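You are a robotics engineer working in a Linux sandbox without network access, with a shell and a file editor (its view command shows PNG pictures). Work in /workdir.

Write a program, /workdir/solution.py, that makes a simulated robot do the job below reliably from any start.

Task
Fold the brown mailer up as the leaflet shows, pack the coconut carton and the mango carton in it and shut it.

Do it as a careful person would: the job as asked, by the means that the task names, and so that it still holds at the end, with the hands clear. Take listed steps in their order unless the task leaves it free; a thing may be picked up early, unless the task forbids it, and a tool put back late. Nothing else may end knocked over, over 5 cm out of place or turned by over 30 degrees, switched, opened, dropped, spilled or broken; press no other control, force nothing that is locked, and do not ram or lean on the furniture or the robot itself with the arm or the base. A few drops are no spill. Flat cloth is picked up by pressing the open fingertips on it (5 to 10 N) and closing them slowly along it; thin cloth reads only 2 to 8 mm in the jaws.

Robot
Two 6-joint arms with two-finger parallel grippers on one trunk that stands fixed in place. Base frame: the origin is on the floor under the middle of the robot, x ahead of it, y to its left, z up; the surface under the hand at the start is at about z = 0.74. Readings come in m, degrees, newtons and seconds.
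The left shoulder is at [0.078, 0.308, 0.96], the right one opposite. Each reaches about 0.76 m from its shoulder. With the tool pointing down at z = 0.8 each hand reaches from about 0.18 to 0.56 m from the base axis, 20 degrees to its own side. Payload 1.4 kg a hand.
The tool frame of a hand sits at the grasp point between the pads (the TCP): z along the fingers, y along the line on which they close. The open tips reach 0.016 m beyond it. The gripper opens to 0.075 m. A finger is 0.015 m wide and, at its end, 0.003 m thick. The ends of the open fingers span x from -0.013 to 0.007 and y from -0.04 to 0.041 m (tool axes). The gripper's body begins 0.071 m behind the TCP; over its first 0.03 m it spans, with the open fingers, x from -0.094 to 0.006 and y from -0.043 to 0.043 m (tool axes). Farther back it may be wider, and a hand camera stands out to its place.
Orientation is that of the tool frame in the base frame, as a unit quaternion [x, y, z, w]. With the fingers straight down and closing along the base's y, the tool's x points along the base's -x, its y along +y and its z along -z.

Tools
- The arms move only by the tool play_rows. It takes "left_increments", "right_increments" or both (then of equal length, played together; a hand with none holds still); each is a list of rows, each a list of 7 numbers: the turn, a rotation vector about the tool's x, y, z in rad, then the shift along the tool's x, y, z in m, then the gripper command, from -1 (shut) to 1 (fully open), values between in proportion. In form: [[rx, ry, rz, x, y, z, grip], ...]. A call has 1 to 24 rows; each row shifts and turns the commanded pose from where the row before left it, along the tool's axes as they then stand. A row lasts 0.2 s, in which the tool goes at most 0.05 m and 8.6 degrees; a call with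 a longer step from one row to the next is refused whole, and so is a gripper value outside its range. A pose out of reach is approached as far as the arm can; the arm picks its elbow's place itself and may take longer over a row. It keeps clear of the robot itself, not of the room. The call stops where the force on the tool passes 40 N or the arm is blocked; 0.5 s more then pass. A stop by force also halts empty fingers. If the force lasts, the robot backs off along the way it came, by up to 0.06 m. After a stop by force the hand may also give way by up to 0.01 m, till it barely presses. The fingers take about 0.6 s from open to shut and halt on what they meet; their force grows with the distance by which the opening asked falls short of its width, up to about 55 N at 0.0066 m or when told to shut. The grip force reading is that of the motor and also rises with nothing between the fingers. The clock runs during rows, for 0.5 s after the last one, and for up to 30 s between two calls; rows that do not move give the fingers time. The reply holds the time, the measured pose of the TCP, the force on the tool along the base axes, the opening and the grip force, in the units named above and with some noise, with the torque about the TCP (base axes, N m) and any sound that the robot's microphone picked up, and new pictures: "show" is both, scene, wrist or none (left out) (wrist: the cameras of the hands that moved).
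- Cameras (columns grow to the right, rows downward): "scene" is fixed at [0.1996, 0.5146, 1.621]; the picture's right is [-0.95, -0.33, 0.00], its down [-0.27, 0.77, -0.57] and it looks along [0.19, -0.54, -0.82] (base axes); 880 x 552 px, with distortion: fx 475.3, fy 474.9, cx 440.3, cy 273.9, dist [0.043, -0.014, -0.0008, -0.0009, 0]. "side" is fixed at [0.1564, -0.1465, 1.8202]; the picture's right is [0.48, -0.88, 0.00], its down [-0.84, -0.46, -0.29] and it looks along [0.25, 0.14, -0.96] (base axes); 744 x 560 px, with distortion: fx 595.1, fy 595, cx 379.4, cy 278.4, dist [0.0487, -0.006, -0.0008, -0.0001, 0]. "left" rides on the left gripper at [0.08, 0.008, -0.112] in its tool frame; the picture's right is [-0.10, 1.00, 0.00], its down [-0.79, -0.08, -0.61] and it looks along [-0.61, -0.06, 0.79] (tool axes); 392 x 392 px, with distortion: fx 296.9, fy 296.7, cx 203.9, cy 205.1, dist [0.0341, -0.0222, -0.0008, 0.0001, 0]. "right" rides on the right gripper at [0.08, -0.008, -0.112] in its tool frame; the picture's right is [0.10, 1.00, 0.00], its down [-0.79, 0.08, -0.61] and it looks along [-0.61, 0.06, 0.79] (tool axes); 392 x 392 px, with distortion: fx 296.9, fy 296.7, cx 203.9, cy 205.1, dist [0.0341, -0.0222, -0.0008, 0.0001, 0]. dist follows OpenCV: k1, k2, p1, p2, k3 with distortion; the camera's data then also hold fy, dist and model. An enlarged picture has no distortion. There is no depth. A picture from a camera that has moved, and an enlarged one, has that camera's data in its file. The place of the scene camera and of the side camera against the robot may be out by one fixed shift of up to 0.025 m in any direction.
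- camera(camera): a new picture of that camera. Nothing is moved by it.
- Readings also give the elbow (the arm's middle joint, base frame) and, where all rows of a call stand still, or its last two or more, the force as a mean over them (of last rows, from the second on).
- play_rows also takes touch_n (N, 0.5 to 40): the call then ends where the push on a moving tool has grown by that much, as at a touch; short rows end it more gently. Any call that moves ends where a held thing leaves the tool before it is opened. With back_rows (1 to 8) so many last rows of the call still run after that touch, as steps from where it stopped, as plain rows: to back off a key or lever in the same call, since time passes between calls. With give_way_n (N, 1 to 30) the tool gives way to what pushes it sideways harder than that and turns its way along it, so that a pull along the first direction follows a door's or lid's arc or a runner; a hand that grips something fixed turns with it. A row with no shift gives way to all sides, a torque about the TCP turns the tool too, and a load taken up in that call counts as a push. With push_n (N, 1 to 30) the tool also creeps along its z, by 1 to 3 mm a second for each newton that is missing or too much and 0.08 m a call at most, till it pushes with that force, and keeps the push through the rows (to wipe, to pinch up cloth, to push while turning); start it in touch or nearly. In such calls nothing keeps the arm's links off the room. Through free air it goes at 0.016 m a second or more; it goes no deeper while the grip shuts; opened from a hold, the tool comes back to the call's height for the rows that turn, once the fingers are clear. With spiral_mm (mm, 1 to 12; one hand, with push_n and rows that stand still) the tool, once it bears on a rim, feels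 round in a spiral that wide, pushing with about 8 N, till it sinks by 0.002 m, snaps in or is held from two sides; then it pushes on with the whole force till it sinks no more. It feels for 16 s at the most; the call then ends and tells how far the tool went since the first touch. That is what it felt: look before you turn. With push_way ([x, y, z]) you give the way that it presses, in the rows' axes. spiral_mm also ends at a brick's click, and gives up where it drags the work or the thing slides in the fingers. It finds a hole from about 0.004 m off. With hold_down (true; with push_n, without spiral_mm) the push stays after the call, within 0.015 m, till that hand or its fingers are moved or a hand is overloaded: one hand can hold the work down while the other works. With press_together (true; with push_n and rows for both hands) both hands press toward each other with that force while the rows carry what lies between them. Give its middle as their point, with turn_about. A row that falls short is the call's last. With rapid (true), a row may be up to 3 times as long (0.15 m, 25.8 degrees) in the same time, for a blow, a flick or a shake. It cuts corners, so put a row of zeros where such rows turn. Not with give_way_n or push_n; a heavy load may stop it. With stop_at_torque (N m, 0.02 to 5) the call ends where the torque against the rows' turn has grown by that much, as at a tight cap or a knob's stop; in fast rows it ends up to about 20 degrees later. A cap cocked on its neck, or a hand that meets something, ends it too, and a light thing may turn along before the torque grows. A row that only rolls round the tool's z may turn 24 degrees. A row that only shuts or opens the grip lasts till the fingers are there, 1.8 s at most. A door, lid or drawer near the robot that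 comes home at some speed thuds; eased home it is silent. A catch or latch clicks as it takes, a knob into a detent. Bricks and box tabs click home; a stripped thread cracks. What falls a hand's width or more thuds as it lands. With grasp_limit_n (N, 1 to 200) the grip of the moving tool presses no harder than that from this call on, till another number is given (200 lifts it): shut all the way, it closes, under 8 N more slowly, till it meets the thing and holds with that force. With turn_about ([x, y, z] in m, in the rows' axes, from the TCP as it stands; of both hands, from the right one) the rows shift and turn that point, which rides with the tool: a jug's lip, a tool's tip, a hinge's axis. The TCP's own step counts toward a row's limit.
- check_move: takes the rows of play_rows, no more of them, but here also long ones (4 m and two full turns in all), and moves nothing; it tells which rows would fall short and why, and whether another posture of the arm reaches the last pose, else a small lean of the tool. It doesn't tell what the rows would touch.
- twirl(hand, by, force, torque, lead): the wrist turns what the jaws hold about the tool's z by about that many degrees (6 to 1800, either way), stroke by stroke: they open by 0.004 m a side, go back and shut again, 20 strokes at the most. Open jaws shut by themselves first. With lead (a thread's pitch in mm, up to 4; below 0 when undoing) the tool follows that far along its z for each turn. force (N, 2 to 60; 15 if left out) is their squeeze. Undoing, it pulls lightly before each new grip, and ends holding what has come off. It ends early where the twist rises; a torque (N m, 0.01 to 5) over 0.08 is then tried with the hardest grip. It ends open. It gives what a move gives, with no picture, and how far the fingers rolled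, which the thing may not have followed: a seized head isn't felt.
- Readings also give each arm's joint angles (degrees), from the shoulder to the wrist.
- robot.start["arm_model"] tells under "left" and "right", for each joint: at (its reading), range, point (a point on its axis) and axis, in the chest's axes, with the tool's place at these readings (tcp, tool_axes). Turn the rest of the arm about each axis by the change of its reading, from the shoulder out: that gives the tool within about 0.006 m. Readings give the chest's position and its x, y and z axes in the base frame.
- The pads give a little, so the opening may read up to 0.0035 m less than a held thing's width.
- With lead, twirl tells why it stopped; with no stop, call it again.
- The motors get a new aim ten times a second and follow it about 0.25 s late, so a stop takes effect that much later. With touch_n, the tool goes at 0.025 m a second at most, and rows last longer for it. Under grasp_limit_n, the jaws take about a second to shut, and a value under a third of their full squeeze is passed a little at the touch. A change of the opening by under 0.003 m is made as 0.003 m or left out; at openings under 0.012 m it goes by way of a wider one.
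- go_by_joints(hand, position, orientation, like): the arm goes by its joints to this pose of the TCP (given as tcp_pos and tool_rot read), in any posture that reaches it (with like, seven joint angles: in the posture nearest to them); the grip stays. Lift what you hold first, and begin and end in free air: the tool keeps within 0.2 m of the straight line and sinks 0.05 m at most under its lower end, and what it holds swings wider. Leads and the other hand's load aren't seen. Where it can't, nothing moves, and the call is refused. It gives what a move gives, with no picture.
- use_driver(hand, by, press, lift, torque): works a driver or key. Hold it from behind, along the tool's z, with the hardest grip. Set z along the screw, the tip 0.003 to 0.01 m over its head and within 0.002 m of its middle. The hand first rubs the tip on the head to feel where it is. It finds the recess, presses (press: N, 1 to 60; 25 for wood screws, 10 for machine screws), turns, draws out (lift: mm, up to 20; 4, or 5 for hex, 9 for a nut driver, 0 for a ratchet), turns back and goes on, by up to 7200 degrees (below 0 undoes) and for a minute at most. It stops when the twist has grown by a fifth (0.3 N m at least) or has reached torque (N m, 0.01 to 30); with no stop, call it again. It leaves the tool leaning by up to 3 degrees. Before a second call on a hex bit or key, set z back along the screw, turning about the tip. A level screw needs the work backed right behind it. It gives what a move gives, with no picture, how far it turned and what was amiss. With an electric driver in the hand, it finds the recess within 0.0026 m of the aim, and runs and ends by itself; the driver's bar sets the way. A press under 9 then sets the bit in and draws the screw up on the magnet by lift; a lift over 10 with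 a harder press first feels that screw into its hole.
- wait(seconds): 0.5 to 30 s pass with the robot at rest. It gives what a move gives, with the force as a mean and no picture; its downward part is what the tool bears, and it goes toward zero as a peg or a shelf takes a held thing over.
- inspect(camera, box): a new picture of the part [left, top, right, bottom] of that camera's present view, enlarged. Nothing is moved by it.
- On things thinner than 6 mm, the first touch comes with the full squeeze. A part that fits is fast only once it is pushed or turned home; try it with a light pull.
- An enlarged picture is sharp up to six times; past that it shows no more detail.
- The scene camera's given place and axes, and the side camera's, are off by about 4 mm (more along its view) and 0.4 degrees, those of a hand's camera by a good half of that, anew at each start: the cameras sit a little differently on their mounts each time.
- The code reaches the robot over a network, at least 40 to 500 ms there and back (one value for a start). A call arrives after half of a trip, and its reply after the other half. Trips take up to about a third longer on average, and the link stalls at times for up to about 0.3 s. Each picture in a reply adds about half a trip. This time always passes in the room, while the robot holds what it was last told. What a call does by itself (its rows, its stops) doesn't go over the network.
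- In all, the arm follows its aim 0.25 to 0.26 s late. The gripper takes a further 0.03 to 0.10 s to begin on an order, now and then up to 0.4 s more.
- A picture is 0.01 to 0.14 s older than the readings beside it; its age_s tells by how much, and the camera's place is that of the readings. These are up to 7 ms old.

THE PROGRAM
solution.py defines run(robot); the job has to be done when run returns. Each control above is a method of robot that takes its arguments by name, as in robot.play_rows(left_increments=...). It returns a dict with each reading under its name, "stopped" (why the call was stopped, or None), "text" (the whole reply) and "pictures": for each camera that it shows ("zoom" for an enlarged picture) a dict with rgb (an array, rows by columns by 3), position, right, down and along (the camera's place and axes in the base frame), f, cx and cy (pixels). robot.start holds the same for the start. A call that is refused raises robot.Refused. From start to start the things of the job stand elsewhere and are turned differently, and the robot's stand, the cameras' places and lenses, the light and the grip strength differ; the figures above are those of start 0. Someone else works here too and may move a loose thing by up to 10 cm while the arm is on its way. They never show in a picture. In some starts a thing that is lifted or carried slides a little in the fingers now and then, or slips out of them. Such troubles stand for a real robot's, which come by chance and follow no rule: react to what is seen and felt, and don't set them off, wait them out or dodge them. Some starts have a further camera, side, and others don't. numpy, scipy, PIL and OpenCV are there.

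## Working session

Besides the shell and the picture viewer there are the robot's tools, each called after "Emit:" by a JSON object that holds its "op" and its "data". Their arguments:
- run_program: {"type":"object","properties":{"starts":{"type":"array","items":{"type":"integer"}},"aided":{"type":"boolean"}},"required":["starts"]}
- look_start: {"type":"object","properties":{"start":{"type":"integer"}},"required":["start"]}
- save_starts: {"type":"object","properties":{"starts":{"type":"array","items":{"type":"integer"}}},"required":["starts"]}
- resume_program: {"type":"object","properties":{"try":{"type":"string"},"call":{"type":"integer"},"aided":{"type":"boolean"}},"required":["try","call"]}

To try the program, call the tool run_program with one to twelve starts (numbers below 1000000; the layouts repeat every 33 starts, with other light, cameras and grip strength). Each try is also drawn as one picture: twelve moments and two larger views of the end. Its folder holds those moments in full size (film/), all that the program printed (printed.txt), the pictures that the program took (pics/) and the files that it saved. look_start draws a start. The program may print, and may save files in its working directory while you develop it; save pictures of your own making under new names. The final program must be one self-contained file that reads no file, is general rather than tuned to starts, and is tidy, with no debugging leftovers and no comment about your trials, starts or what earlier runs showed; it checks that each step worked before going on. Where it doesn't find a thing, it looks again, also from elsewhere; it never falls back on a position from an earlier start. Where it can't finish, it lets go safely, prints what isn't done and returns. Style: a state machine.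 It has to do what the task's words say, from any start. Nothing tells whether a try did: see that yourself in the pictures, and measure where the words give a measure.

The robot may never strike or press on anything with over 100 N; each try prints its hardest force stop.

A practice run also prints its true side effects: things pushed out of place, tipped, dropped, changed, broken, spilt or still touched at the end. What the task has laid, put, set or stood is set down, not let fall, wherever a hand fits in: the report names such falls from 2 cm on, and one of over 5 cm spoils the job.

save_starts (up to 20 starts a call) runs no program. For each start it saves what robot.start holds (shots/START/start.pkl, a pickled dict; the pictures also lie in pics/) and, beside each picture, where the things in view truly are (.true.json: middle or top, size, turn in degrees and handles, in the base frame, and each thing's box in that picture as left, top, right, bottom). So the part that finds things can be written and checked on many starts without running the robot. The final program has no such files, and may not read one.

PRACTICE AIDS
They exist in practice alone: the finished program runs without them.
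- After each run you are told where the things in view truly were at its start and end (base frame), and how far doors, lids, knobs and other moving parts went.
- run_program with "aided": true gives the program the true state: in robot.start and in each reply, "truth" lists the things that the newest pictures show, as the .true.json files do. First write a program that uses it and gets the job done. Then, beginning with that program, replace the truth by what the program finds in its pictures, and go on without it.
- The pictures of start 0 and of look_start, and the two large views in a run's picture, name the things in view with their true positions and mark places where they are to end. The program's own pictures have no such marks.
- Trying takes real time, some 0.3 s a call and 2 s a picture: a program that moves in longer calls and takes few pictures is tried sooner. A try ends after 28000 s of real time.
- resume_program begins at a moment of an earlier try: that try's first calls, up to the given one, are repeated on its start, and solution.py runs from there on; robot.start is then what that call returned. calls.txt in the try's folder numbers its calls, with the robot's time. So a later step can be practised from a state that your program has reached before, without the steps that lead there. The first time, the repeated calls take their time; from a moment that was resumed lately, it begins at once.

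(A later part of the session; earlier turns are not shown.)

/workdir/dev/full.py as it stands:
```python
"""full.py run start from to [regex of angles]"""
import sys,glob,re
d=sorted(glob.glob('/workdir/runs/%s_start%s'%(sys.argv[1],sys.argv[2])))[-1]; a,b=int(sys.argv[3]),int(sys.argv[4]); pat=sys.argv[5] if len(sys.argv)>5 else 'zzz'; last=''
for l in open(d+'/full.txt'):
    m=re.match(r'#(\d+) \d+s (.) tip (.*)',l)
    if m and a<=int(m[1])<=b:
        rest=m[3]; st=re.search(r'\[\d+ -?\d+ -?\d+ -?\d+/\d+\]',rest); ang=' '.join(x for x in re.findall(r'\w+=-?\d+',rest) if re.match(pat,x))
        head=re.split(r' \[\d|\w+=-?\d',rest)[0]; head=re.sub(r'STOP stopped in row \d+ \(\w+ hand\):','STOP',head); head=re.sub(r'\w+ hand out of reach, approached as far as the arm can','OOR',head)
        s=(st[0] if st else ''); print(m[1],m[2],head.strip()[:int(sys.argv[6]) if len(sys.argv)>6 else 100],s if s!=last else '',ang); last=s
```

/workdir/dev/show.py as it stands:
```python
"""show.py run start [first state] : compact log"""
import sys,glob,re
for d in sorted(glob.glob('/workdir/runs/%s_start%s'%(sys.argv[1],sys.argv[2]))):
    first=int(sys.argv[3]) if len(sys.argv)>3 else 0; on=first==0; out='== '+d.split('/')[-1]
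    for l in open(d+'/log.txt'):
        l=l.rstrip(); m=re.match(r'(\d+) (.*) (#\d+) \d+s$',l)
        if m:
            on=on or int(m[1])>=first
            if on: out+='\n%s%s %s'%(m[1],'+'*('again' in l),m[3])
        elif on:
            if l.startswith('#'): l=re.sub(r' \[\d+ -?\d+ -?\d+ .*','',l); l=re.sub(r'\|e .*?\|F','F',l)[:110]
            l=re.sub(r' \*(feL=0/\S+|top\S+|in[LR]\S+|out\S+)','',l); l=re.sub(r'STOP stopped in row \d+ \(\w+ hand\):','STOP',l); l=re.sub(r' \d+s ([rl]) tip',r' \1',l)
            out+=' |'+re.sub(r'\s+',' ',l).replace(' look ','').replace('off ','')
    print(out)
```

```bash
cd /workdir; python dev/show.py 082 22 22 | cut -c1-520; python dev/show.py 082 26 23 | cut -c1-330; python dev/show.py 082 25 23 | cut -c1-420; python dev/show.py 082 27 23 | cut -c1-420; for a in "26 533 539" "29 557 563" "31 672 678"; do python dev/full.py 082 $a zzz 80; echo; done
```

```text
== 082_start22
22 #607 |R [399 -2 -88] 1 1 0.9 a0.69 tuck=67/? lid=-9/-9
23 #623 |L [398 -4 -88] 0 -1 0.1 a0.68 |R [398 -3 -88] 1 1 1.0 a0.65 lid=-8/-9 tuck=75/63 |R [398 -3 -88] 0 1 0.7 a0.75 lid=87/86 tuck=85/94
23+ #668 |#670 r 83 143 186 F 1 -2 -0 |g 50 |O -2 -0 18 right hand out of reach, approached as far as the arm  |#672 r 81 150 185 F 1 -2 0 |g 75 |O -1 -1 19 right hand out of reach, approached as far as the arm c |#673 r 81 148 181 F -0 -0 -0 |g 75 |O -0 -2 19 right hand out of reach, approached as far as the arm |R [398 -3 -88] 0 1 0.8 a0.75 lid=88/88 tuck=85/92
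23+ #695 |L [397 -5 -89] -1 -1 0.3 a0.83 |R [398 -4 -88] 0 2 0.8 a0.71 lid=89/88 tuck=84/92 |#718 r 114 147 212 F 0 -3 -2 |g 41 |O -0 -1 19 right hand out of reach, approached as far as the arm |#720 r 110 166 215 F -0 0 -0 |g 75 |O -2 -0 19 right hand out of reach, approached as far as the arm |#721 r 111 158 203 F 1 0 -1 |g 75 |O -1 -1 19 right hand out of reach, approached as far as the arm  |R [398 -3 -88] 1 2 0.8 a0.70 lid=89/87 tuck=84/92
23+ #743 |L [397 -5 -89] 0 -0 0.4 a0.82 |R [398 -3 -88] 1 2 0.7 a0.74 lid=89/87 tuck=84/92 |#764 r 115 141 211 F 1 -3 -1 |g 40 |O -1 0 16 right hand out of reach, approached as far as the arm  |#766 r 110 163 213 F 2 -3 -1 |g 75 |O -2 -1 18 right hand out of reach, approached as far as the arm |#767 r 109 164 212 F -0 -0 -1 |g 75 |O -1 -2 18 right hand out of reach, approached as far as the ar |R [399 -4 -88] 1 1 0.4 a0.67 lid=89/88 tuck=84/91 | TROUBLE None #789 |GAVE UP
== 082_start26
23 #658 |L [377 -5 -88] -0 -0 -0.7 a0.72 |R [378 -5 -88] 0 -0 -0.6 a0.69 lid=-9/-8 tuck=70/62 |R [377 -6 -88] -0 -1 -0.6 a0.64 lid=91/89 tuck=103/91
24 #701 |R [377 -6 -88] -0 -1 -0.7 a0.66 lid=91/89 tuck=84/91
25 #712 |R [377 -6 -88] -0 0 -0.1 a0.73 lid=88/? tuck=85/?
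24+ #721 |L [376 -6 -88] -1 1 -0.7 a0.82 |R [378 -8 -88] 1 -1 -0.8 a0.67 lid=89/89 tuck=85/91 |R [378 -8 -88] 0 -0 -0.7 a0.62 lid=91/89 tuck=83/90
25+ #750 |R [377 -7 -88] -1 0 0.1 a0.66 lid=88/? tuck=186/?
24+ #759 |L [376 -6 -88] -2 2 -0.7 a0.66 |R [377 -11 -88] -0 -1 -0.5 a0.67 lid=91/89 tuck=128/90 |R [378 -10 -88] 1 0 -0.6 a0.61 lid=92/89 tuck=78/90
24+ #785 |R [377 -12 -88] -0 -2 -0.5 a0.71 lid=93/91 tuck=83/89
25+ #796 |R [378 -10 -88] 0 0 0.0 a0.68 lid=94/? tuck=93/? |DONE 1634s [369 -12 1 -88/0] beL=90 beR=90 feL=90 feR=90 inL=89 inR=89 outL=90 outR=90 topL=90 topR=90 wL=92 wR=89
== 082_start25
23 #640 |L [400 -10 -88] -0 -1 0.1 a0.67 |R [401 -9 -88] 1 0 0.3 a0.65 lid=-7/-7 tuck=66/61 |R [399 -9 -87] -1 0 0.6 a0.73 lid=88/86 tuck=85/93
23+ #683 |#685 r 91 150 199 F -0 -2 -1 |g 48 |O -1 -1 18 right hand out of reach, approached as far as the arm |#687 r 89 158 196 F -1 2 -0 |g 75 |O -2 -1 18 right hand out of reach, approached as far as the arm  |#688 r 88 160 199 F 0 -1 1 |g 75 |O -2 -1 18 right hand out of reach, approached as far as the arm c |R [401 -9 -87] 1 0 0.6 a0.65 lid=91/89 tuck=83/90
24 #710 |R [400 -9 -87] 0 -0 0.5 a0.70 lid=93/90 tuck=86/90
25 #721 |R [400 -9 -87] 0 -0 0.3 a0.68 lid=93/? tuck=86/? |DONE 1504s [403 -7 1 -87/0] beL=90 beR=90 feL=90 feR=90 inL=91 inR=89 outL=90 outR=90 topL=88 topR=90 wL=92 wR=93
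== 082_start27
23 #636 |L [389 7 -89] -0 -1 0.3 a0.71 *wL=85/92 |R [390 8 -89] -0 2 0.1 a0.73 lid=-8/-8 tuck=69/62 *wL=85/92 |R [390 7 -89] -0 1 0.2 a0.82 lid=88/87 tuck=85/92 *wL=85/92
23+ #681 |#683 r 103 137 199 F 1 -3 -0 |g 46 |O -1 -1 18 right hand out of reach, approached as far as the arm |#685 r 102 139 199 F 1 -4 -1 |g 74 |O -2 -1 20 right hand out of reach, approached as far as the arm |#686 r 101 145 197 F 1 -2 -0 |g 74 |O -3 -0 18 right hand out of reach, approached as far as the arm |R [390 7 -89] -0 1 0.3 a0.78 lid=88/88 tuck=85/92 *wL=85/92
24 #708 |R [390 7 -89] -0 0 0.0 a0.82 lid=88/88 tuck=85/91 *wL=85/92
25 #719 |R [389 7 -89] -1 2 0.5 a0.83 lid=88/? tuck=85/? *wL=85/92 |DONE 1469s [396 1 1 -90/0] beL=90 beR=90 feL=90 feR=90 inL=89 inR=101 outL=90 outR=90 topL=90 topR=78 wL=92 wR=93
533 r 381 68 8 |e 0 0 0 |F -0 -0 0 |g 75 [363 -4 1 -87/0] 
534 r 382 68 7 |e 1 0 -1 |F 1 2 2 |g 45  
535 r 381 67 39 |e -0 -1 -1 |F 0 -1 -2 |g 45  
536 r 269 -26 40 |e -1 -1 -0 |F -0 2 -3 |g 45  
537 r 179 -19 40 |e -1 1 0 |F 0 -2 0 |g 38 STOP the held thing left the tool; the comm  
538 r 182 -21 40 |e 2 -1 -0 |F 0 1 -0 |g 20  
539 r 183 -22 39 |e 3 -2 -1 |F -0 0 -1 |g 6  

558 r 379 56 8 |e 1 0 -0 |F 0 -1 1 |g 75 [389 -1 1 -88/0] 
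559 r 380 54 5 |e 1 -1 -3 |F 0 1 0 |g 45  
560 r 380 54 38 |e 1 -1 -2 |F 0 1 -2 |g 45  
561 r 288 -6 39 |e 18 19 -1 |F -0 3 -0 |g 27 STOP the held thing left the tool; the co  
562 r 273 -28 39 |e 3 -3 -1 |F 0 2 -1 |g 0  
563 r 272 -24 88 |e 2 1 -2 |F 0 -0 -2 |g 0  

672 r 409 58 8 |e -1 -1 -0 |F -1 -3 1 |g 75 [395 5 1 -87/0] 
673 r 410 59 7 |e -1 0 -1 |F 0 -1 2 |g 45  
674 r 408 60 38 |e -2 1 -2 |F 0 -0 -2 |g 45  
675 r 269 -26 38 |e -1 -1 -2 |F -1 2 -1 |g 45  
676 r 206 -20 41 |e 26 -0 1 |F 0 1 0 |g 24 STOP the held thing left the tool; the comm  
677 r 179 -18 40 |e -1 2 0 |F 1 -1 0 |g 0  
678 r 179 -18 40 |e -1 2 0 |F 1 -1 0 |g 0  
```

```bash
cd /workdir && wc -l src/*.py dev/*.py && cat src/e_job.py
```

```text
   447 src/a_base.py
   521 src/b_see.py
   165 src/c_fold.py
   389 src/d_bench.py
   580 src/e_job.py
     9 dev/build.py
    65 dev/dry.py
     9 dev/ed.py
     9 dev/full.py
    89 dev/geo.py
   174 dev/harness.py
     8 dev/lay.py
   104 dev/lib0.py
    38 dev/looks.py
   110 dev/model.py
    12 dev/sheet.py
    14 dev/show.py
    16 dev/sumup.py
    18 dev/util.py
    69 dev/wfit.py
  2846 total


# ---------------------------------------------------------------- the job

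ROLL_AXES, ROLL_V = attitude(270, 45, 270), 23.0    # the hand leans clear of the upright lid
JAW_ROOT = np.array([6.5, 0.0, -73.0])              # where the jaws cross, from the fingertips
# Where and how a hand bears on the mailer's floor while the other folds: u, v, lean, way of the lean.
FRONT_HOLD = (22, 28, 22, 0)
SIDE_HOLDS = {1: (55, 28, 10, 0), -1: (50, -28, 16, 270)}
SEAT_OPENINGS = (10.0, 9.0, 11.0, 10.0, 8.0, 12.0)     # of jaws that bring a rolled wall's tabs over their slots
WORK_X = 368.0      # where both hands reach all of the mailer once its front wall is up
# A side's creases with its tabs in their slots, and sprung back after it has been rolled in.
SQUARE = {"outer": 90.0, "rim": 90.0, "inner": 90.0, "front ear": 90.0, "back ear": 90.0}
SPRUNG = {"outer": 50.0, "rim": 50.0, "inner": 60.0}


class Job(Bench):
    """The steps of the work. A side is 1 for the right and -1 for the left, of the robot and of the mailer."""

    def __init__(self, robot):
        super().__init__(robot)
        self.holds, self.attempt = {}, 0

    # ---- holding the mailer

    def withdraw(self, side, opening):
        """Eases off, opens, and backs a hand out of the mailer to wait beside it."""
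        hand, _ = self.hands(side)
        pose = hand.arm.target()._replace(strain=hand.arm.strain / 4)
        if np.linalg.norm(self.box.local(pose.tip)[:2]) < 260:
            with suppress(Blocked):
                hand.arm.follow([pose], step=6)
                hand.arm.grip(max(opening, pose.opening), grasp_limit_n=200)
            with suppress(Blocked):
                hand.arm.shift(np.clip(190 - pose.tip[2], 60, 100) * unit(UP - pose.axes[:, 2]), step=15)
        self.lift(hand.arm)
        hand.look_from(BOX_LOOKS[0])

    def let_go(self, *sides):
        for side in sides:
            if side in self.holds:
                self.withdraw(side, SPAN if self.holds.pop(side) in ("back ear", "side wall", "front wall") else 0.0)

    def recover(self):
        """After a mishap: puts back what a hand carries, and gets both hands clear."""
        if self.load:
            with suppress(Failed):
                self.put_back()
        for side in sorted((1, -1), key=lambda side: side in self.holds):
            with suppress(Failed):
                if side in self.holds:
                    self.let_go(side)
                elif self.angles:
                    self.withdraw(side, OPEN if self.load else SPAN)
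                else:
                    self.aside(self.hands(side)[0].arm)
        self.load = None

    def changes_hold(self, side, hold):
        """Tells whether a hand has yet to take this hold; if so, all others are given up."""
        if self.holds.get(side) == hold and not (self.attempt and self.hands(side)[0].arm.adrift):
            return False
        self.let_go(1, -1)
        self.holds[side] = hold
        return True

    def hold_floor(self, side, spot):
        if self.changes_hold(side, spot):
            self.hands(side)[0].press(*spot[:2], attitude(270, *spot[2:]))
            self.look(-side, {("front ear", -side): None} if self.angles else {})

    def hold_side_wall(self, side):
        if self.changes_hold(side, "side wall"):
            hand, _ = self.hands(side)
            over = hand.pose([SIDE_U - RIM / 2, ROLL_V, 30], ROLL_AXES, SPAN)
            hand.arrive([over.moved(hand.vector([0, -30, 85])), over], 2.0)
            self.bear_on_side(hand, 8, 14, 14)
            hand.arm.grip(0, 3, grasp_limit_n=25)
            self.look(-side, {})

    def hold_front_wall(self, side, force=16.0):
        """Grips the front wall near one end and bears down on it."""
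        if self.changes_hold(side, "front wall"):
            self.look(side, {})
            hand, _ = self.hands(side)
            grip = hand.pose([42, -WALL_V, 45], attitude(0, 45, 0), 34)
            hand.arrive([grip.moved(hand.vector([50, 0, 70])), grip.moved(hand.vector([24, 0, 28]))])
            hand.arm.follow([grip], step=8, rest=1)
            hand.arm.grip(0, 4, grasp_limit_n=200)
            hand.arm.follow([hand.arm.exerting(grip._replace(opening=0), -force * UP)], step=4, rest=2)
            self.look(-side, {})

    def hold_rim(self, side, force=18.0):
        """Bears down on a side wall's top, clear of the lid's way."""
        if self.changes_hold(side, "rim"):
            self.look(side, {})
            hand, _ = self.hands(side)
            axes, spot = attitude(270, 35, 0), np.array([SIDE_U - 2, -12, SIDE + CARD])
            hand.go([150, -20, 150], axes)
            hand.come_down(spot + 8 * UP, axes, over=120)
            level = hand.feel(spot, axes)
            if level < spot[2] - 4:
                raise Failed("the fingertips missed the side wall's top")
            hand.arm.follow([hand.pose([*spot[:2], level], axes, force=-0.8 * force * UP)], step=4)
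            hand.arm.hold_down(force)
            self.look(-side, {("lid", 0): None, ("tuck", 0): None})

    # ---- the front wall and the ears

    def start_front_wall(self):
        """Peels up the right front ear and lifts the front wall by it."""
        self.hold_floor(-1, FRONT_HOLD)
        hand, _ = self.hands(1)

        def pose(angle, opening, radius=26):
            ear = FRONT_WALL.beside(angle, 38, EAR_U)
            return hand.pose(ear.at(radius, 52), ear.astride(52, FRONT_WALL.along(angle)), opening)

        hand.raise_ear(FRONT_WALL.beside(0, 26, EAR_U), self.angle("front ear", 1))
        hand.arm.follow([pose(0, 12)], step=5)
        hand.arm.follow([pose(0, 0)], rest=3)
        hand.arm.follow([pose(angle, 0) for angle in arc(0, 36 + 4 * self.attempt, 4)], rest=5)
        hand.arm.follow([pose(angle, 0) for angle in arc(36, 17, 6)] + [pose(17, 24)] * 2 + [pose(17, 24, 75)], step=12)
        hand.rise(70)

    def flatten_front_ear(self):
        """Presses the bent ear flat again, near its foot, where that leaves the wall standing."""
        self.hold_floor(-1, FRONT_HOLD)
        hand, _ = self.hands(1)
        ear, now = FRONT_WALL.beside(self.angle("front"), 13, EAR_U), self.angle("front ear", 1)
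        hand.come_down(ear.at(42, max(45, now + 20)), PEEL_AXES, over=70)
        hand.go(ear.at(42, 0, 4), PEEL_AXES, step=5, rest=12)
        hand.rise(70)

    def bend_front_wall(self):
        """Pushes the front wall over with one finger's pad, so far that it will come back to upright."""
        self.hold_floor(-1, FRONT_HOLD)
        hand, _ = self.hands(1)
        crease, now = Crease([24, -WALL_V, HINGE_Z], -BACK, UP), self.angle("front")
        over = min(170, 152 + self.attempt * (now > 72) * np.clip((89.5 - now) / 0.75, 2, 14))

        def pose(angle, load=1.0, clear=0.0):
            axes = spin(RIGHT, 14) @ attitude(0, 36, 0)
            tip = crease.at(WALL, angle, 1) - 10 * crease.along(76) if angle < 76 else crease.at(WALL - 10, angle, 1)
            force = 4.5 * crease.along(angle + 90) - np.interp(angle, (40, 76), (2, 0)) * crease.along(angle)
            tip[2] = max(tip[2], 5.5)
            return hand.pose(tip - clear * BACK, axes, np.interp(angle, (30, 90), (50, 30)), crease.out, load * force)

        start = pose(now, 0, 10)
        hand.arrive([start.moved((100 - start.tip[2]) * UP), start.moved(8 * UP)], 2.0)
        hand.arm.follow([start], step=4)
        for part in np.array_split(arc(now, over), 5):
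            hand.arm.follow([pose(angle) for angle in part], step=6)
        self.link.call("wait", seconds=7)
        hand.arm.follow([pose(angle, np.interp(angle, (over * 0.7, over), (0, 1))) for angle in arc(over, over * 0.5)], step=8)
        hand.arm.shift(hand.vector([25, -4, 50]))

    def draw_nearer(self):
        """Slides the mailer toward the robot, now that its front wall no longer needs the table under it."""
        if self.box.x > WORK_X + 14:
            self.let_go(1, -1)
            way = np.linspace(0, 1, 7)[:, None] * [WORK_X - self.box.x, -self.box.y]
            self.drag([self.box.moved(*each) for each in way], {self.hands(1)[0].arm: 10 * BACK})
            self.box = self.box.moved(*way[-1])
            self.look(1, {})
        if self.box.x > WORK_X + 18:
            raise Failed("the mailer won't slide")

    def turn_front_ear(self, side):
        """Pushes the ear round near its foot, where that doesn't tip the wall, far enough that it will stay."""
        self.hold_floor(-side, SIDE_HOLDS[side])
        hand, _ = self.hands(side)
        ear, first = FRONT_WALL.beside(self.angle("front") - 2, 8, EAR_U), max(self.angle("front ear", side) - 48, -68)
        over = 150 + 6 * self.attempt

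        def pose(angle, load=0.0):
            axes = attitude(np.interp(angle, (30, 150), (205, 250)), 17, np.interp(angle, (0, 90, 150), (295, 355, 385)))
            tip = ear.at(39, angle, np.interp(angle, (0, 70), (4.5, 7.5)))
            return hand.pose([*tip[:2], np.interp(angle, (60, 150), (9, 7))], axes, force=load * ear.along(angle + 90))

        hand.arrive([pose(first).moved(80 * UP), pose(first)], 2.0)
        for part in np.array_split(arc(first + 10, over), 6):
            hand.arm.follow([pose(angle, 2.2) for angle in part], step=8)
        self.link.call("wait", seconds=6)
        hand.arm.follow([pose(angle) for angle in arc(over - 10, 72, 15)], step=12)
        hand.rise(85)

    def turn_back_ear(self, side):
        """Turns the ear over like a page, far enough that it will stay upright."""
        self.hold_floor(-side, SIDE_HOLDS[side])
        hand, _ = self.hands(side)
        ear = BACK_WALL.beside(0, 30, EAR_U)

        def pose(angle, load):
            axes = attitude(270, np.interp(angle, (52, 85), (38, 12)), 0)
            return hand.pose(ear.at(44, angle, 1.3), axes, SPAN, RIGHT, load * ear.along(angle + 90))

        hand.raise_ear(ear, self.angle("back ear", side))
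        hand.arm.follow([pose(angle, 1.8) for angle in arc(56, 150 + 4 * self.attempt)], step=8, rest=2)
        self.link.call("wait", seconds=6)
        hand.arm.follow([pose(angle, 0) for angle in arc(140, 80, 15)], step=12)
        hand.rise(70)

    # ---- the back wall and the side walls

    def bend_side(self, side, over=80.0):
        """Peels up a side strip and swings it nearly upright, so that it stays half up."""
        if side > 0:
            self.hold_floor(-1, SIDE_HOLDS[1])
        else:
            self.hold_side_wall(1)
        hand, _ = self.hands(side)
        outer, rim, inner = (self.angle(name, side) for name in ("outer", "rim", "inner"))

        def pose(outer, inner, load):
            flap = inner_wall(outer, inner / 3, np.interp(outer, (10, 50), (-5, -14)))
            lean = np.interp(outer + inner, (52, 100), (38, 8))
            axes = spin(RIGHT, np.interp(outer, (10, 45), (0, 28))) @ attitude(270, lean, 0)
            return hand.pose(flap.at(46, outer + inner, 1.3), axes, SPAN, RIGHT, load * flap.along(outer + inner + 90))

        if outer + rim + inner > 20:
            hand.straddle(inner_wall(outer, rim, -5), INNER, outer + rim + inner, 26)
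        else:
            hand.peel(inner_wall(0, 0, -5), INNER, 22, 45 + 2 * self.attempt)
            hand.scoop(inner_wall(0, 0, -5), INNER, 26)
        hand.arm.stroke([pose(each, np.interp(each, (4, 20), (28, 35)), 1.0) for each in arc(max(outer, 4), over, 6)], 5, 10)
        self.link.call("wait", seconds=6)
        hand.arm.follow([pose(each, np.interp(each, (40, over), (8, 30)), 0) for each in arc(over - 6, 36, 10)], step=15)
        hand.rise(140)

    def raise_back_wall(self):
        """The left hand turns the back wall up by its ear, with new grips on the way, and keeps hold of it."""
        if self.holds.get(-1) == "back ear":
            return
        self.hold_floor(1, SIDE_HOLDS[-1])
        hand, _ = self.hands(-1)

        def pose(angle, lean, opening=0.0, ear=76.0, lift=0.0, press=0.0):
            point = BACK_WALL.beside(angle, 40, EAR_U).at(31 + lift, ear)
            axes = spin(BACK_WALL.along(angle), 90 - ear) @ attitude(270, lean, 270)
            return hand.pose(point, axes, opening, force=-press * UP)

        def turn(start, end, lean):
            hand.arrive([pose(start, lean + 8, 46, 88, 55), pose(start, lean, 46, 88)], 2.0)
            hand.arm.follow([pose(start, lean, opening) for opening in (14, 0)], step=4, rest=4, grasp_limit_n=200)
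            hand.arm.stroke([pose(angle, angle - start + lean) for angle in arc(start, end, 4)], 3, 6)

        hand.go([130, 40, 130], attitude(270))
        start = min(self.angle("back"), 70)
        while start < 33:
            end = start + 52
            rest = 0.63 * (end - 16)
            turn(start, end, 2)
            self.link.call("wait", seconds=6)
            hand.arm.follow([pose(angle, angle - start + 2) for angle in arc(end, rest + 3)], step=8)
            hand.arm.follow([pose(rest + 3, rest - start + 5, 46, ear) for ear in (76, 88)])
            start = rest
        turn(start, 89, start - 37)
        hand.arm.follow([pose(89, 52, press=6)], step=4, rest=2)
        self.holds[-1], self.angles["back ear", -1] = "back ear", 76.0
        self.let_go(1)

    def nudge_front_wall(self):
        """Pushes the front wall upright from outside, as far as its ears let it."""
        hand, _ = self.hands(1)
        crease, axes = Crease([72, -WALL_V, HINGE_Z], -BACK, UP), attitude(215, 17, 330)
        hand.come_down(crease.at(52, 62), axes, over=110)
        hand.arm.follow([hand.pose(crease.at(52, angle, 4.5), axes, force=2 * BACK)
                         for angle in arc(70, 95 + 4 * self.attempt)], step=5, rest=3)
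        hand.arm.follow([hand.pose(crease.at(52, 72, 4.5), axes)], step=6)
        hand.rise(110)

    def square_back_wall(self):
        """Turns the hand that holds the back wall about the wall's crease till the wall stands upright."""
        if self.holds.get(-1) != "back ear":
            raise Failed("the back wall isn't held")
        arm = self.hands(-1)[0].arm
        for _ in range(3):
            if abs(self.angle("back") - 88.5) < 2:
                return
            turn, hinge = spin(self.box.axes[:, 0], 88.5 - self.angle("back")), self.box.world(BACK_WALL.point)
            tip, axes = arm.target()[:2]
            arm.follow([Pose(hinge + turn @ (tip - hinge), turn @ axes, 0.0, arm.strain)], step=4, rest=2)
            self.look(1, {("back", 0): 88.5})
        if abs(self.angle("back") - 88.5) > 4:
            raise Failed("the back wall won't stand upright")

    def roll_side(self, side):
        """One finger carries the inner wall over the ears and down; the other meets it outside the outer wall."""
< truncated lines 312-314 >
...ds(side)
        now, clicks = min(self.angle("outer", side), 65), self.link.clicks

        def pose(outer, inner, load=0.0, drag=0.0):
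            flap, angle = inner_wall(outer, inner / 2, ROLL_V), outer + inner
            reach = np.interp(angle, (105, 128, 165, 190), (45, 26, 26, 45))    # near its foot, the wall's top bends first
            tip = flap.at(INNER, angle) + flap.at(reach - INNER, max(angle, 90), 3.5) - flap.point
            opening = np.interp(inner, (100, 125), (OPEN, SIDE_U + 3 - tip[0]))
            return hand.pose(tip, ROLL_AXES, opening, -RIGHT, load * 45 / reach * flap.along(angle + 90) - drag * UP)

        start = pose(now - 6, 16).moved(hand.vector(10 * RIGHT))
        hand.go([130, -30, 160], attitude(270, 30, 270), OPEN)
        hand.arrive([start.moved(60 * UP), start], 3.0)
        way = [pose(outer, np.interp(outer, (now, now + 15, 88), (18, 35, 40)), 1.0) for outer in arc(now, 88)]
        way += [pose(90, inner, np.interp(inner, (40, 110, 130), (1.5, 2.5, 0)), np.interp(inner, (110, 130), (0, 2.5)))
                for inner in arc(46, 165)]
        self.angles |= {(name, side): angle for name, angle in SPRUNG.items()} | {("back", 0): 45.0 if side > 0 else 89.5}
        hand.arm.stroke(way, 9, 7, grasp_limit_n=25)
        self.seat_side(hand, clicks)
        self.holds[side] = "side wall"
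        self.angles |= {(name, side): angle for name, angle in SQUARE.items()} | {("back", 0): 89.5, ("front", 0): 89.5}

    def bear_on_side(self, hand, force, opening, height=21.0):
        """Astride a side wall, presses its top with the root of the jaws."""
        pose = hand.pose([SIDE_U - RIM / 2, ROLL_V, height], ROLL_AXES, opening)
        with suppress(Blocked):
            hand.arm.follow([hand.arm.exerting(pose, -force * UP, JAW_ROOT)], step=6, rest=2)

    def press_side(self, hand, opening, clicks):
        """Presses a side wall's top ever harder till two more clicks have been heard; then opens under that load."""
        height = 19.0
        for force in (0, 6, 12, 16, 16, 16, 16, 16):
            self.bear_on_side(hand, force, opening, height)
            if self.link.clicks >= clicks + 2 and hand.arm.force()[2] > 20:
                break
            height -= np.clip((26 - hand.arm.force()[2]) / 4.5, -3, 3)
        self.bear_on_side(hand, force, 14, height)

    def seat_side(self, hand, clicks):
        """Closes the jaws just so far that the tabs stand over their slots, since a squeezed wall doesn't slide."""
        for opening in SEAT_OPENINGS:
            self.bear_on_side(hand, 0, 17)
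            hand.arm.grip(opening, 4, grasp_limit_n=200)
            self.press_side(hand, opening, clicks)
            if self.link.clicks >= clicks + 2:
                break
        if self.link.clicks == clicks:
            raise Failed("the tabs won't go into their slots")
        self.bear_on_side(hand, 8, 14, 14)
        hand.arm.grip(0, 3, grasp_limit_n=25)

    def side_stands(self, side):
        self.let_go(*((-1,) if side > 0 else (1, -1)))
        if side in self.holds:
            self.look(-side, {("back ear", -side): 80.0})
            return self.angle("outer", side) > 78
        self.look(side, {("outer", side): None, ("back", 0): None})
        if self.angle("outer", side) > 78:
            self.angles |= {(name, side): angle for name, angle in SQUARE.items()} | {("back", 0): 89.5}
        return self.angle("outer", side) > 78

    # ---- the cartons

    def level(self, name):
        """The height on which a carton is to lie in the box."""
        return CARD + Carton.SIZE[2] * list(CARTONS).index(name)

    def pack(self, name):
        """Carries a carton low to the box, over its wall, and sets it down in the middle."""
        if self.grasp_of(self.cartons[name], UPRIGHT_GRASP)[0] < 3:
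            self.put_aside(name, MAILER.rim(self.box, self.angles))
        self.take(name, UPRIGHT_GRASP)
        _, arm, taken = self.load
        hand, axes = self.hands(arm.side)[0], attitude(0)
        self.carry(taken._replace(opening=0).moved(32 * UP), 12)
        for place in ([270, -25, 40], [180, -20, 40], [176, -18, 94], [60, -8, 94], [0, -2, 94]):
            self.carry(hand.pose(place, axes))
            arm.learn()
        self.set_down(hand.pose([0, -1, self.level(name) + taken.tip[2]], axes), 55)
        hand.go([0, -6, 110], axes, 55, step=15)

    def is_packed(self, name):
        """Tells whether enough of a carton's colour, against that of the wall, shows in the box's mouth."""
        side, shares = 1 if self.cartons[name].y < 0 else -1, []
        u, v = np.mgrid[-80:81:4, -48:49:4]
        for view in self.look(side, {}):
            mouth, wall = (view.sample(view.likeness[name], view.camera.project(self.box.world(np.stack(grid, axis=-1))))
                           for grid in ((u, v, 0 * u + WALL), (0 * u + side * SIDE_U, v, WALL / 2 + u / 3.5)))
            shares.append((mouth > np.median(wall) + 0.6).mean())
        return np.mean(shares) > 0.05

    # ---- the lid

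    def fold_wing(self, side):
        """One finger pushes the wing round, low down, where the lid stands firm; the jaws then pinch it toward the lid."""
        self.hold_front_wall(-side)
        if self.attempt:
            self.look(side, {("wing", side): None, ("lid", 0): None})
        hand, _ = self.hands(side)
        axes, lid, now = attitude(0, 66, 0), self.angle("lid"), self.angle("wing", side)
        gap = 19 - (now > 60) * np.clip(0.9 * (88 - now), 3, 11)

        def pose(angle, load=0.0, opening=56.0):
            wing = LID_HINGE.beside(lid + 1.5 * load * cosd(angle), np.interp(angle, (50, 110), (44, 60)), WING_U)
            return hand.pose(wing.at(41, angle, 3), axes, opening, -BACK, load * wing.along(angle + 90))

        start = pose(min(now, 85) - 42)
        hand.arrive([start.moved(hand.vector([50, 0, 25])), start], 2.0)
        hand.arm.stroke([pose(angle, 2.5) for angle in arc(min(now, 85) - 20, 115)], 4, 8)
        pinch = LID_HINGE.at(60, lid) + [46, 1.3 - gap / 2, 0]
        hand.arm.follow([hand.pose(pinch + [6, 0, 0], axes, 48), hand.pose(pinch, axes, gap)], step=4, rest=3)
        self.link.call("wait", seconds=6)
        hand.arm.follow([hand.pose(pinch + [4, -4, 0], axes, 50), pose(112), pose(85),
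                         pose(85).moved(hand.vector([60, 0, 15]))], step=8)

    def fold_tuck(self):
        """Takes the tuck flap by its corner and turns it forward, while the lid gives way backward."""
        self.hold_front_wall(-1)
        hand, _ = self.hands(1)
        first, last = np.array([self.angle("lid"), self.angle("tuck")]), np.array([-28, 110 + 8 * self.attempt])

        def pose(lid, tuck, opening=0.0, back=0.0, load=0.0):
            axes = spin(RIGHT, lid + tuck) @ attitude(0, 33, 0)
            tip = tuck_flap(lid, 30).at(24, lid + tuck) - back * axes[:, 2]
            return hand.pose(tip, axes, opening, force=-load * LID_HINGE.along(lid + 90))

        hand.go([170, 0, 230], attitude(0, 40, 0), 50)
        hand.arrive([pose(*first, 50, 65), pose(*first, 50)], 2.0)
        hand.arm.grip(0, 4, grasp_limit_n=200)
        hand.arm.stroke([pose(*each, load=2) for each in np.linspace(first, last, 17)[1:]], 4, 8)
        self.link.call("wait", seconds=6)
        hand.arm.follow([pose(-10, 62), pose(-10, 62, 40)], step=8, rest=2)
        hand.arm.follow([pose(-10, 62, 40, 70)])

    def lower_lid(self):
        """Draws the lid down by its corner, pinches the tuck flap in and leads it behind the front wall."""
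        self.hold_rim(-1)
        hand, _ = self.hands(1)
        now = self.angle("lid")

        def load(lid, tuck):
            return np.interp(tuck, (76, 112), (0, 4.5)) * LID_HINGE.along(lid + tuck + 90) + 2 * LID_HINGE.along(lid + 90)

        def pinch(lid, tuck, radius, pitch):
            """Astride the lid's corner: one fingertip so far out on the tuck flap, the other on the lid."""
            axes = spin(RIGHT, pitch) @ attitude(0, 16, 0)
            front, across, normal = tuck_flap(lid, 0).at(radius, lid + tuck, 2), -axes[:, 1], LID_HINGE.along(lid + 90)
            opening = (LID_HINGE.at(0, lid, 3) - front) @ normal / (across @ normal)
            return hand.pose(front + opening * across, axes, min(OPEN, opening), BACK, load(lid, tuck))

        def release(lid):
            """The one fingertip stays on the lid; the other keeps above the front wall, and leaves the flap to it."""
            axes = spin(RIGHT, np.interp(lid, (62, 80), (28, 0))) @ attitude(0, 16, 0)
            return hand.pose(LID_HINGE.at(66, lid, 3), axes, np.interp(lid, (70, 80), (49.5, 70)), BACK,
                             load(lid, np.interp(lid, (69, 76), (112, 76))))

        start = pinch(now, self.angle("tuck"), 17, np.interp(now, (0, 45), (18, 0)))._replace(strain=np.zeros(6))
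        hand.go([150, -20, 240], attitude(0, 35, 0), 30)
        hand.arrive([start.moved(45 * UP), start.moved(10 * UP)], 2.0)
        for way in ([pinch(lid, 76, 17, np.interp(lid, (0, 45), (18, 0))) for lid in arc(now, 46, 4)],
                    [pinch(46, 82, radius, 0) for radius in arc(17, 42, 4)],
                    [pinch(46, tuck, 42, (tuck - 82) / 2.6) for tuck in arc(82, 114 + 3 * self.attempt, 4)],
                    [pinch(lid, 114 + 3 * self.attempt, 42, lid - 34) for lid in arc(46, 62, 3)]
                    + [release(lid) for lid in arc(64, 89, 2)]):
            hand.arm.stroke(way, max(3, len(way) // 4), 4)
        self.link.call("wait", seconds=4)
        hand.rise(150)

    def lid_is_down(self, least):
        """Tells whether the lid has come down to an angle, with its tuck flap behind the front wall."""
        expected = max(least, 70.0)
        self.look(1, {("lid", 0): expected, ("tuck", 0): 173 - expected})
        lid = self.angle("lid")
        _, v, z = tuck_flap(lid, 0).at(TUCK, lid + self.angle("tuck"))
        return lid > least and z < WALL + 2 and v > -WALL_V - 3.5

    def press_lid(self):
        """Presses the lid home near its front edge."""
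        self.hold_rim(-1)
        hand, _ = self.hands(1)
        axes, top = attitude(0, 16, 0), SIDE + 90.5 / np.tan(np.radians(max(self.angle("lid"), 55)))
        hand.come_down([0, -34, top + 12], axes, over=top + 35)
        hand.arm.stroke([hand.pose([0, -34, height], axes, force=-(2 + 4 * self.attempt) * UP)
                         for height in arc(max(top, 72) + 4, 67, 3)], 3, 4, rest=2)
        self.link.call("wait", seconds=4)
        hand.rise(130)

    def step_back(self):
        self.let_go(1, -1)
        self.link.call("wait", seconds=5)


# ---------------------------------------------------------------- the state machine

class State(NamedTuple):
    """A step, its check, how often it may be tried, and the state that follows a miss if that is another."""
    act: Callable
    check: Callable = None
    tries: int = 3
    after_miss: str = None


def shows(side, moved, low, high, give=0.0):
    """A check: a hand looks at the creases just moved, and finds the first of them between two angles."""
    def check(job):
        job.look(side, moved)
        slack = give * job.attempt
        return low - slack <= job.angles[next(iter(moved))] <= high + slack
    return check


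def ear_states(side, name):
    return {
        f"turn in the {name} front ear": State(
            partial(Job.turn_front_ear, side=side), shows(side, {("front ear", side): 90, ("front", 0): None}, 74, 125, 4), 4),
        f"turn up the {name} back ear": State(
            partial(Job.turn_back_ear, side=side), shows(side, {("back ear", side): 88}, 76, 115, 4), 4)}


def strip_state(side):
    return State(partial(Job.bend_side, side=side),
                 shows(side, {("outer", side): 42, ("inner", side): 12, ("rim", side): 6}, 27, 70, 2), 4)


def wing_state(side):
    return State(partial(Job.fold_wing, side=side), shows(side, {("wing", side): 89}, 81, 118, 2), 4)


STATES = {
    "find the things": State(Job.survey, tries=4),
    "lay out the blank": State(Job.lay_out, tries=8),
    "measure the blank": State(Job.measure, None, 4, "lay out the blank"),
    "lift the front wall": State(Job.start_front_wall, shows(1, {("front", 0): 15, ("front ear", 1): 28}, 8, 60), 5),
    "flatten its ear": State(Job.flatten_front_ear, shows(1, {("front ear", 1): 8, ("front", 0): 10}, -30, 19, 5)),
    "bend the front wall": State(Job.bend_front_wall, shows(1, {("front", 0): 89, ("front ear", 1): -12}, 87, 105, 1), 4),
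    "draw the mailer nearer": State(Job.draw_nearer),
    **ear_states(1, "right"),
    "bend the right side": strip_state(1),
    **ear_states(-1, "left"),
    "raise the back wall": State(Job.raise_back_wall, shows(1, {("back", 0): 88}, 72, 104), 8),
    "square the front wall": State(Job.nudge_front_wall, shows(1, {("front", 0): 90, ("back", 0): None}, 86, 100, 3), 6,
                                   "raise the back wall"),
    "square the back wall": State(Job.square_back_wall, None, 5, "raise the back wall"),
    "roll in the right side": State(partial(Job.roll_side, side=1), partial(Job.side_stands, side=1), 3, "raise the back wall"),
    "bend the left side": strip_state(-1),
    "roll in the left side": State(partial(Job.roll_side, side=-1), partial(Job.side_stands, side=-1)),
    **{f"pack the {name} carton": State(partial(Job.pack, name=name), partial(Job.is_packed, name=name), 5) for name in CARTONS},
    "fold the left wing": wing_state(-1),
    "fold the right wing": wing_state(1),
    "fold the tuck flap": State(Job.fold_tuck, shows(1, {("tuck", 0): 58, ("lid", 0): -8}, 42, 90, 3)),
    "lower the lid": State(Job.lower_lid, partial(Job.lid_is_down, least=57), 4),
    "press the lid home": State(Job.press_lid, partial(Job.lid_is_down, least=86.5), 5),
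    "step back": State(Job.step_back, partial(Job.lid_is_down, least=84.5), 4, "press the lid home"),
}


def advance(job, name, tries):
    """Runs one state and tells the next; None after the last."""
    state, names, done = STATES[name], list(STATES), False
    job.attempt = tries[name]
    tries[name] += 1
    try:
        state.act(job)
        done = True
    except (Failed, ValueError) as trouble:
        print(f"{name}: {trouble}")
        job.recover()
    try:
        done = state.check(job) if state.check else done
    except (Failed, ValueError) as trouble:
        print(f"{name}: {trouble}")
        job.recover()
        done = False
    return dict(zip(names, names[1:])).get(name) if done else state.after_miss or name


def finish(job, name, tries):
    while name and tries[name] < STATES[name].tries:
        name = advance(job, name, tries)
    if name:
        job.recover()
        print("Not done:", ", ".join(list(STATES)[list(STATES).index(name):]))
    for arm in job.arms:
        with suppress(Failed):
            job.aside(arm)


def run(robot):
    finish(Job(robot), next(iter(STATES)), Counter())
```

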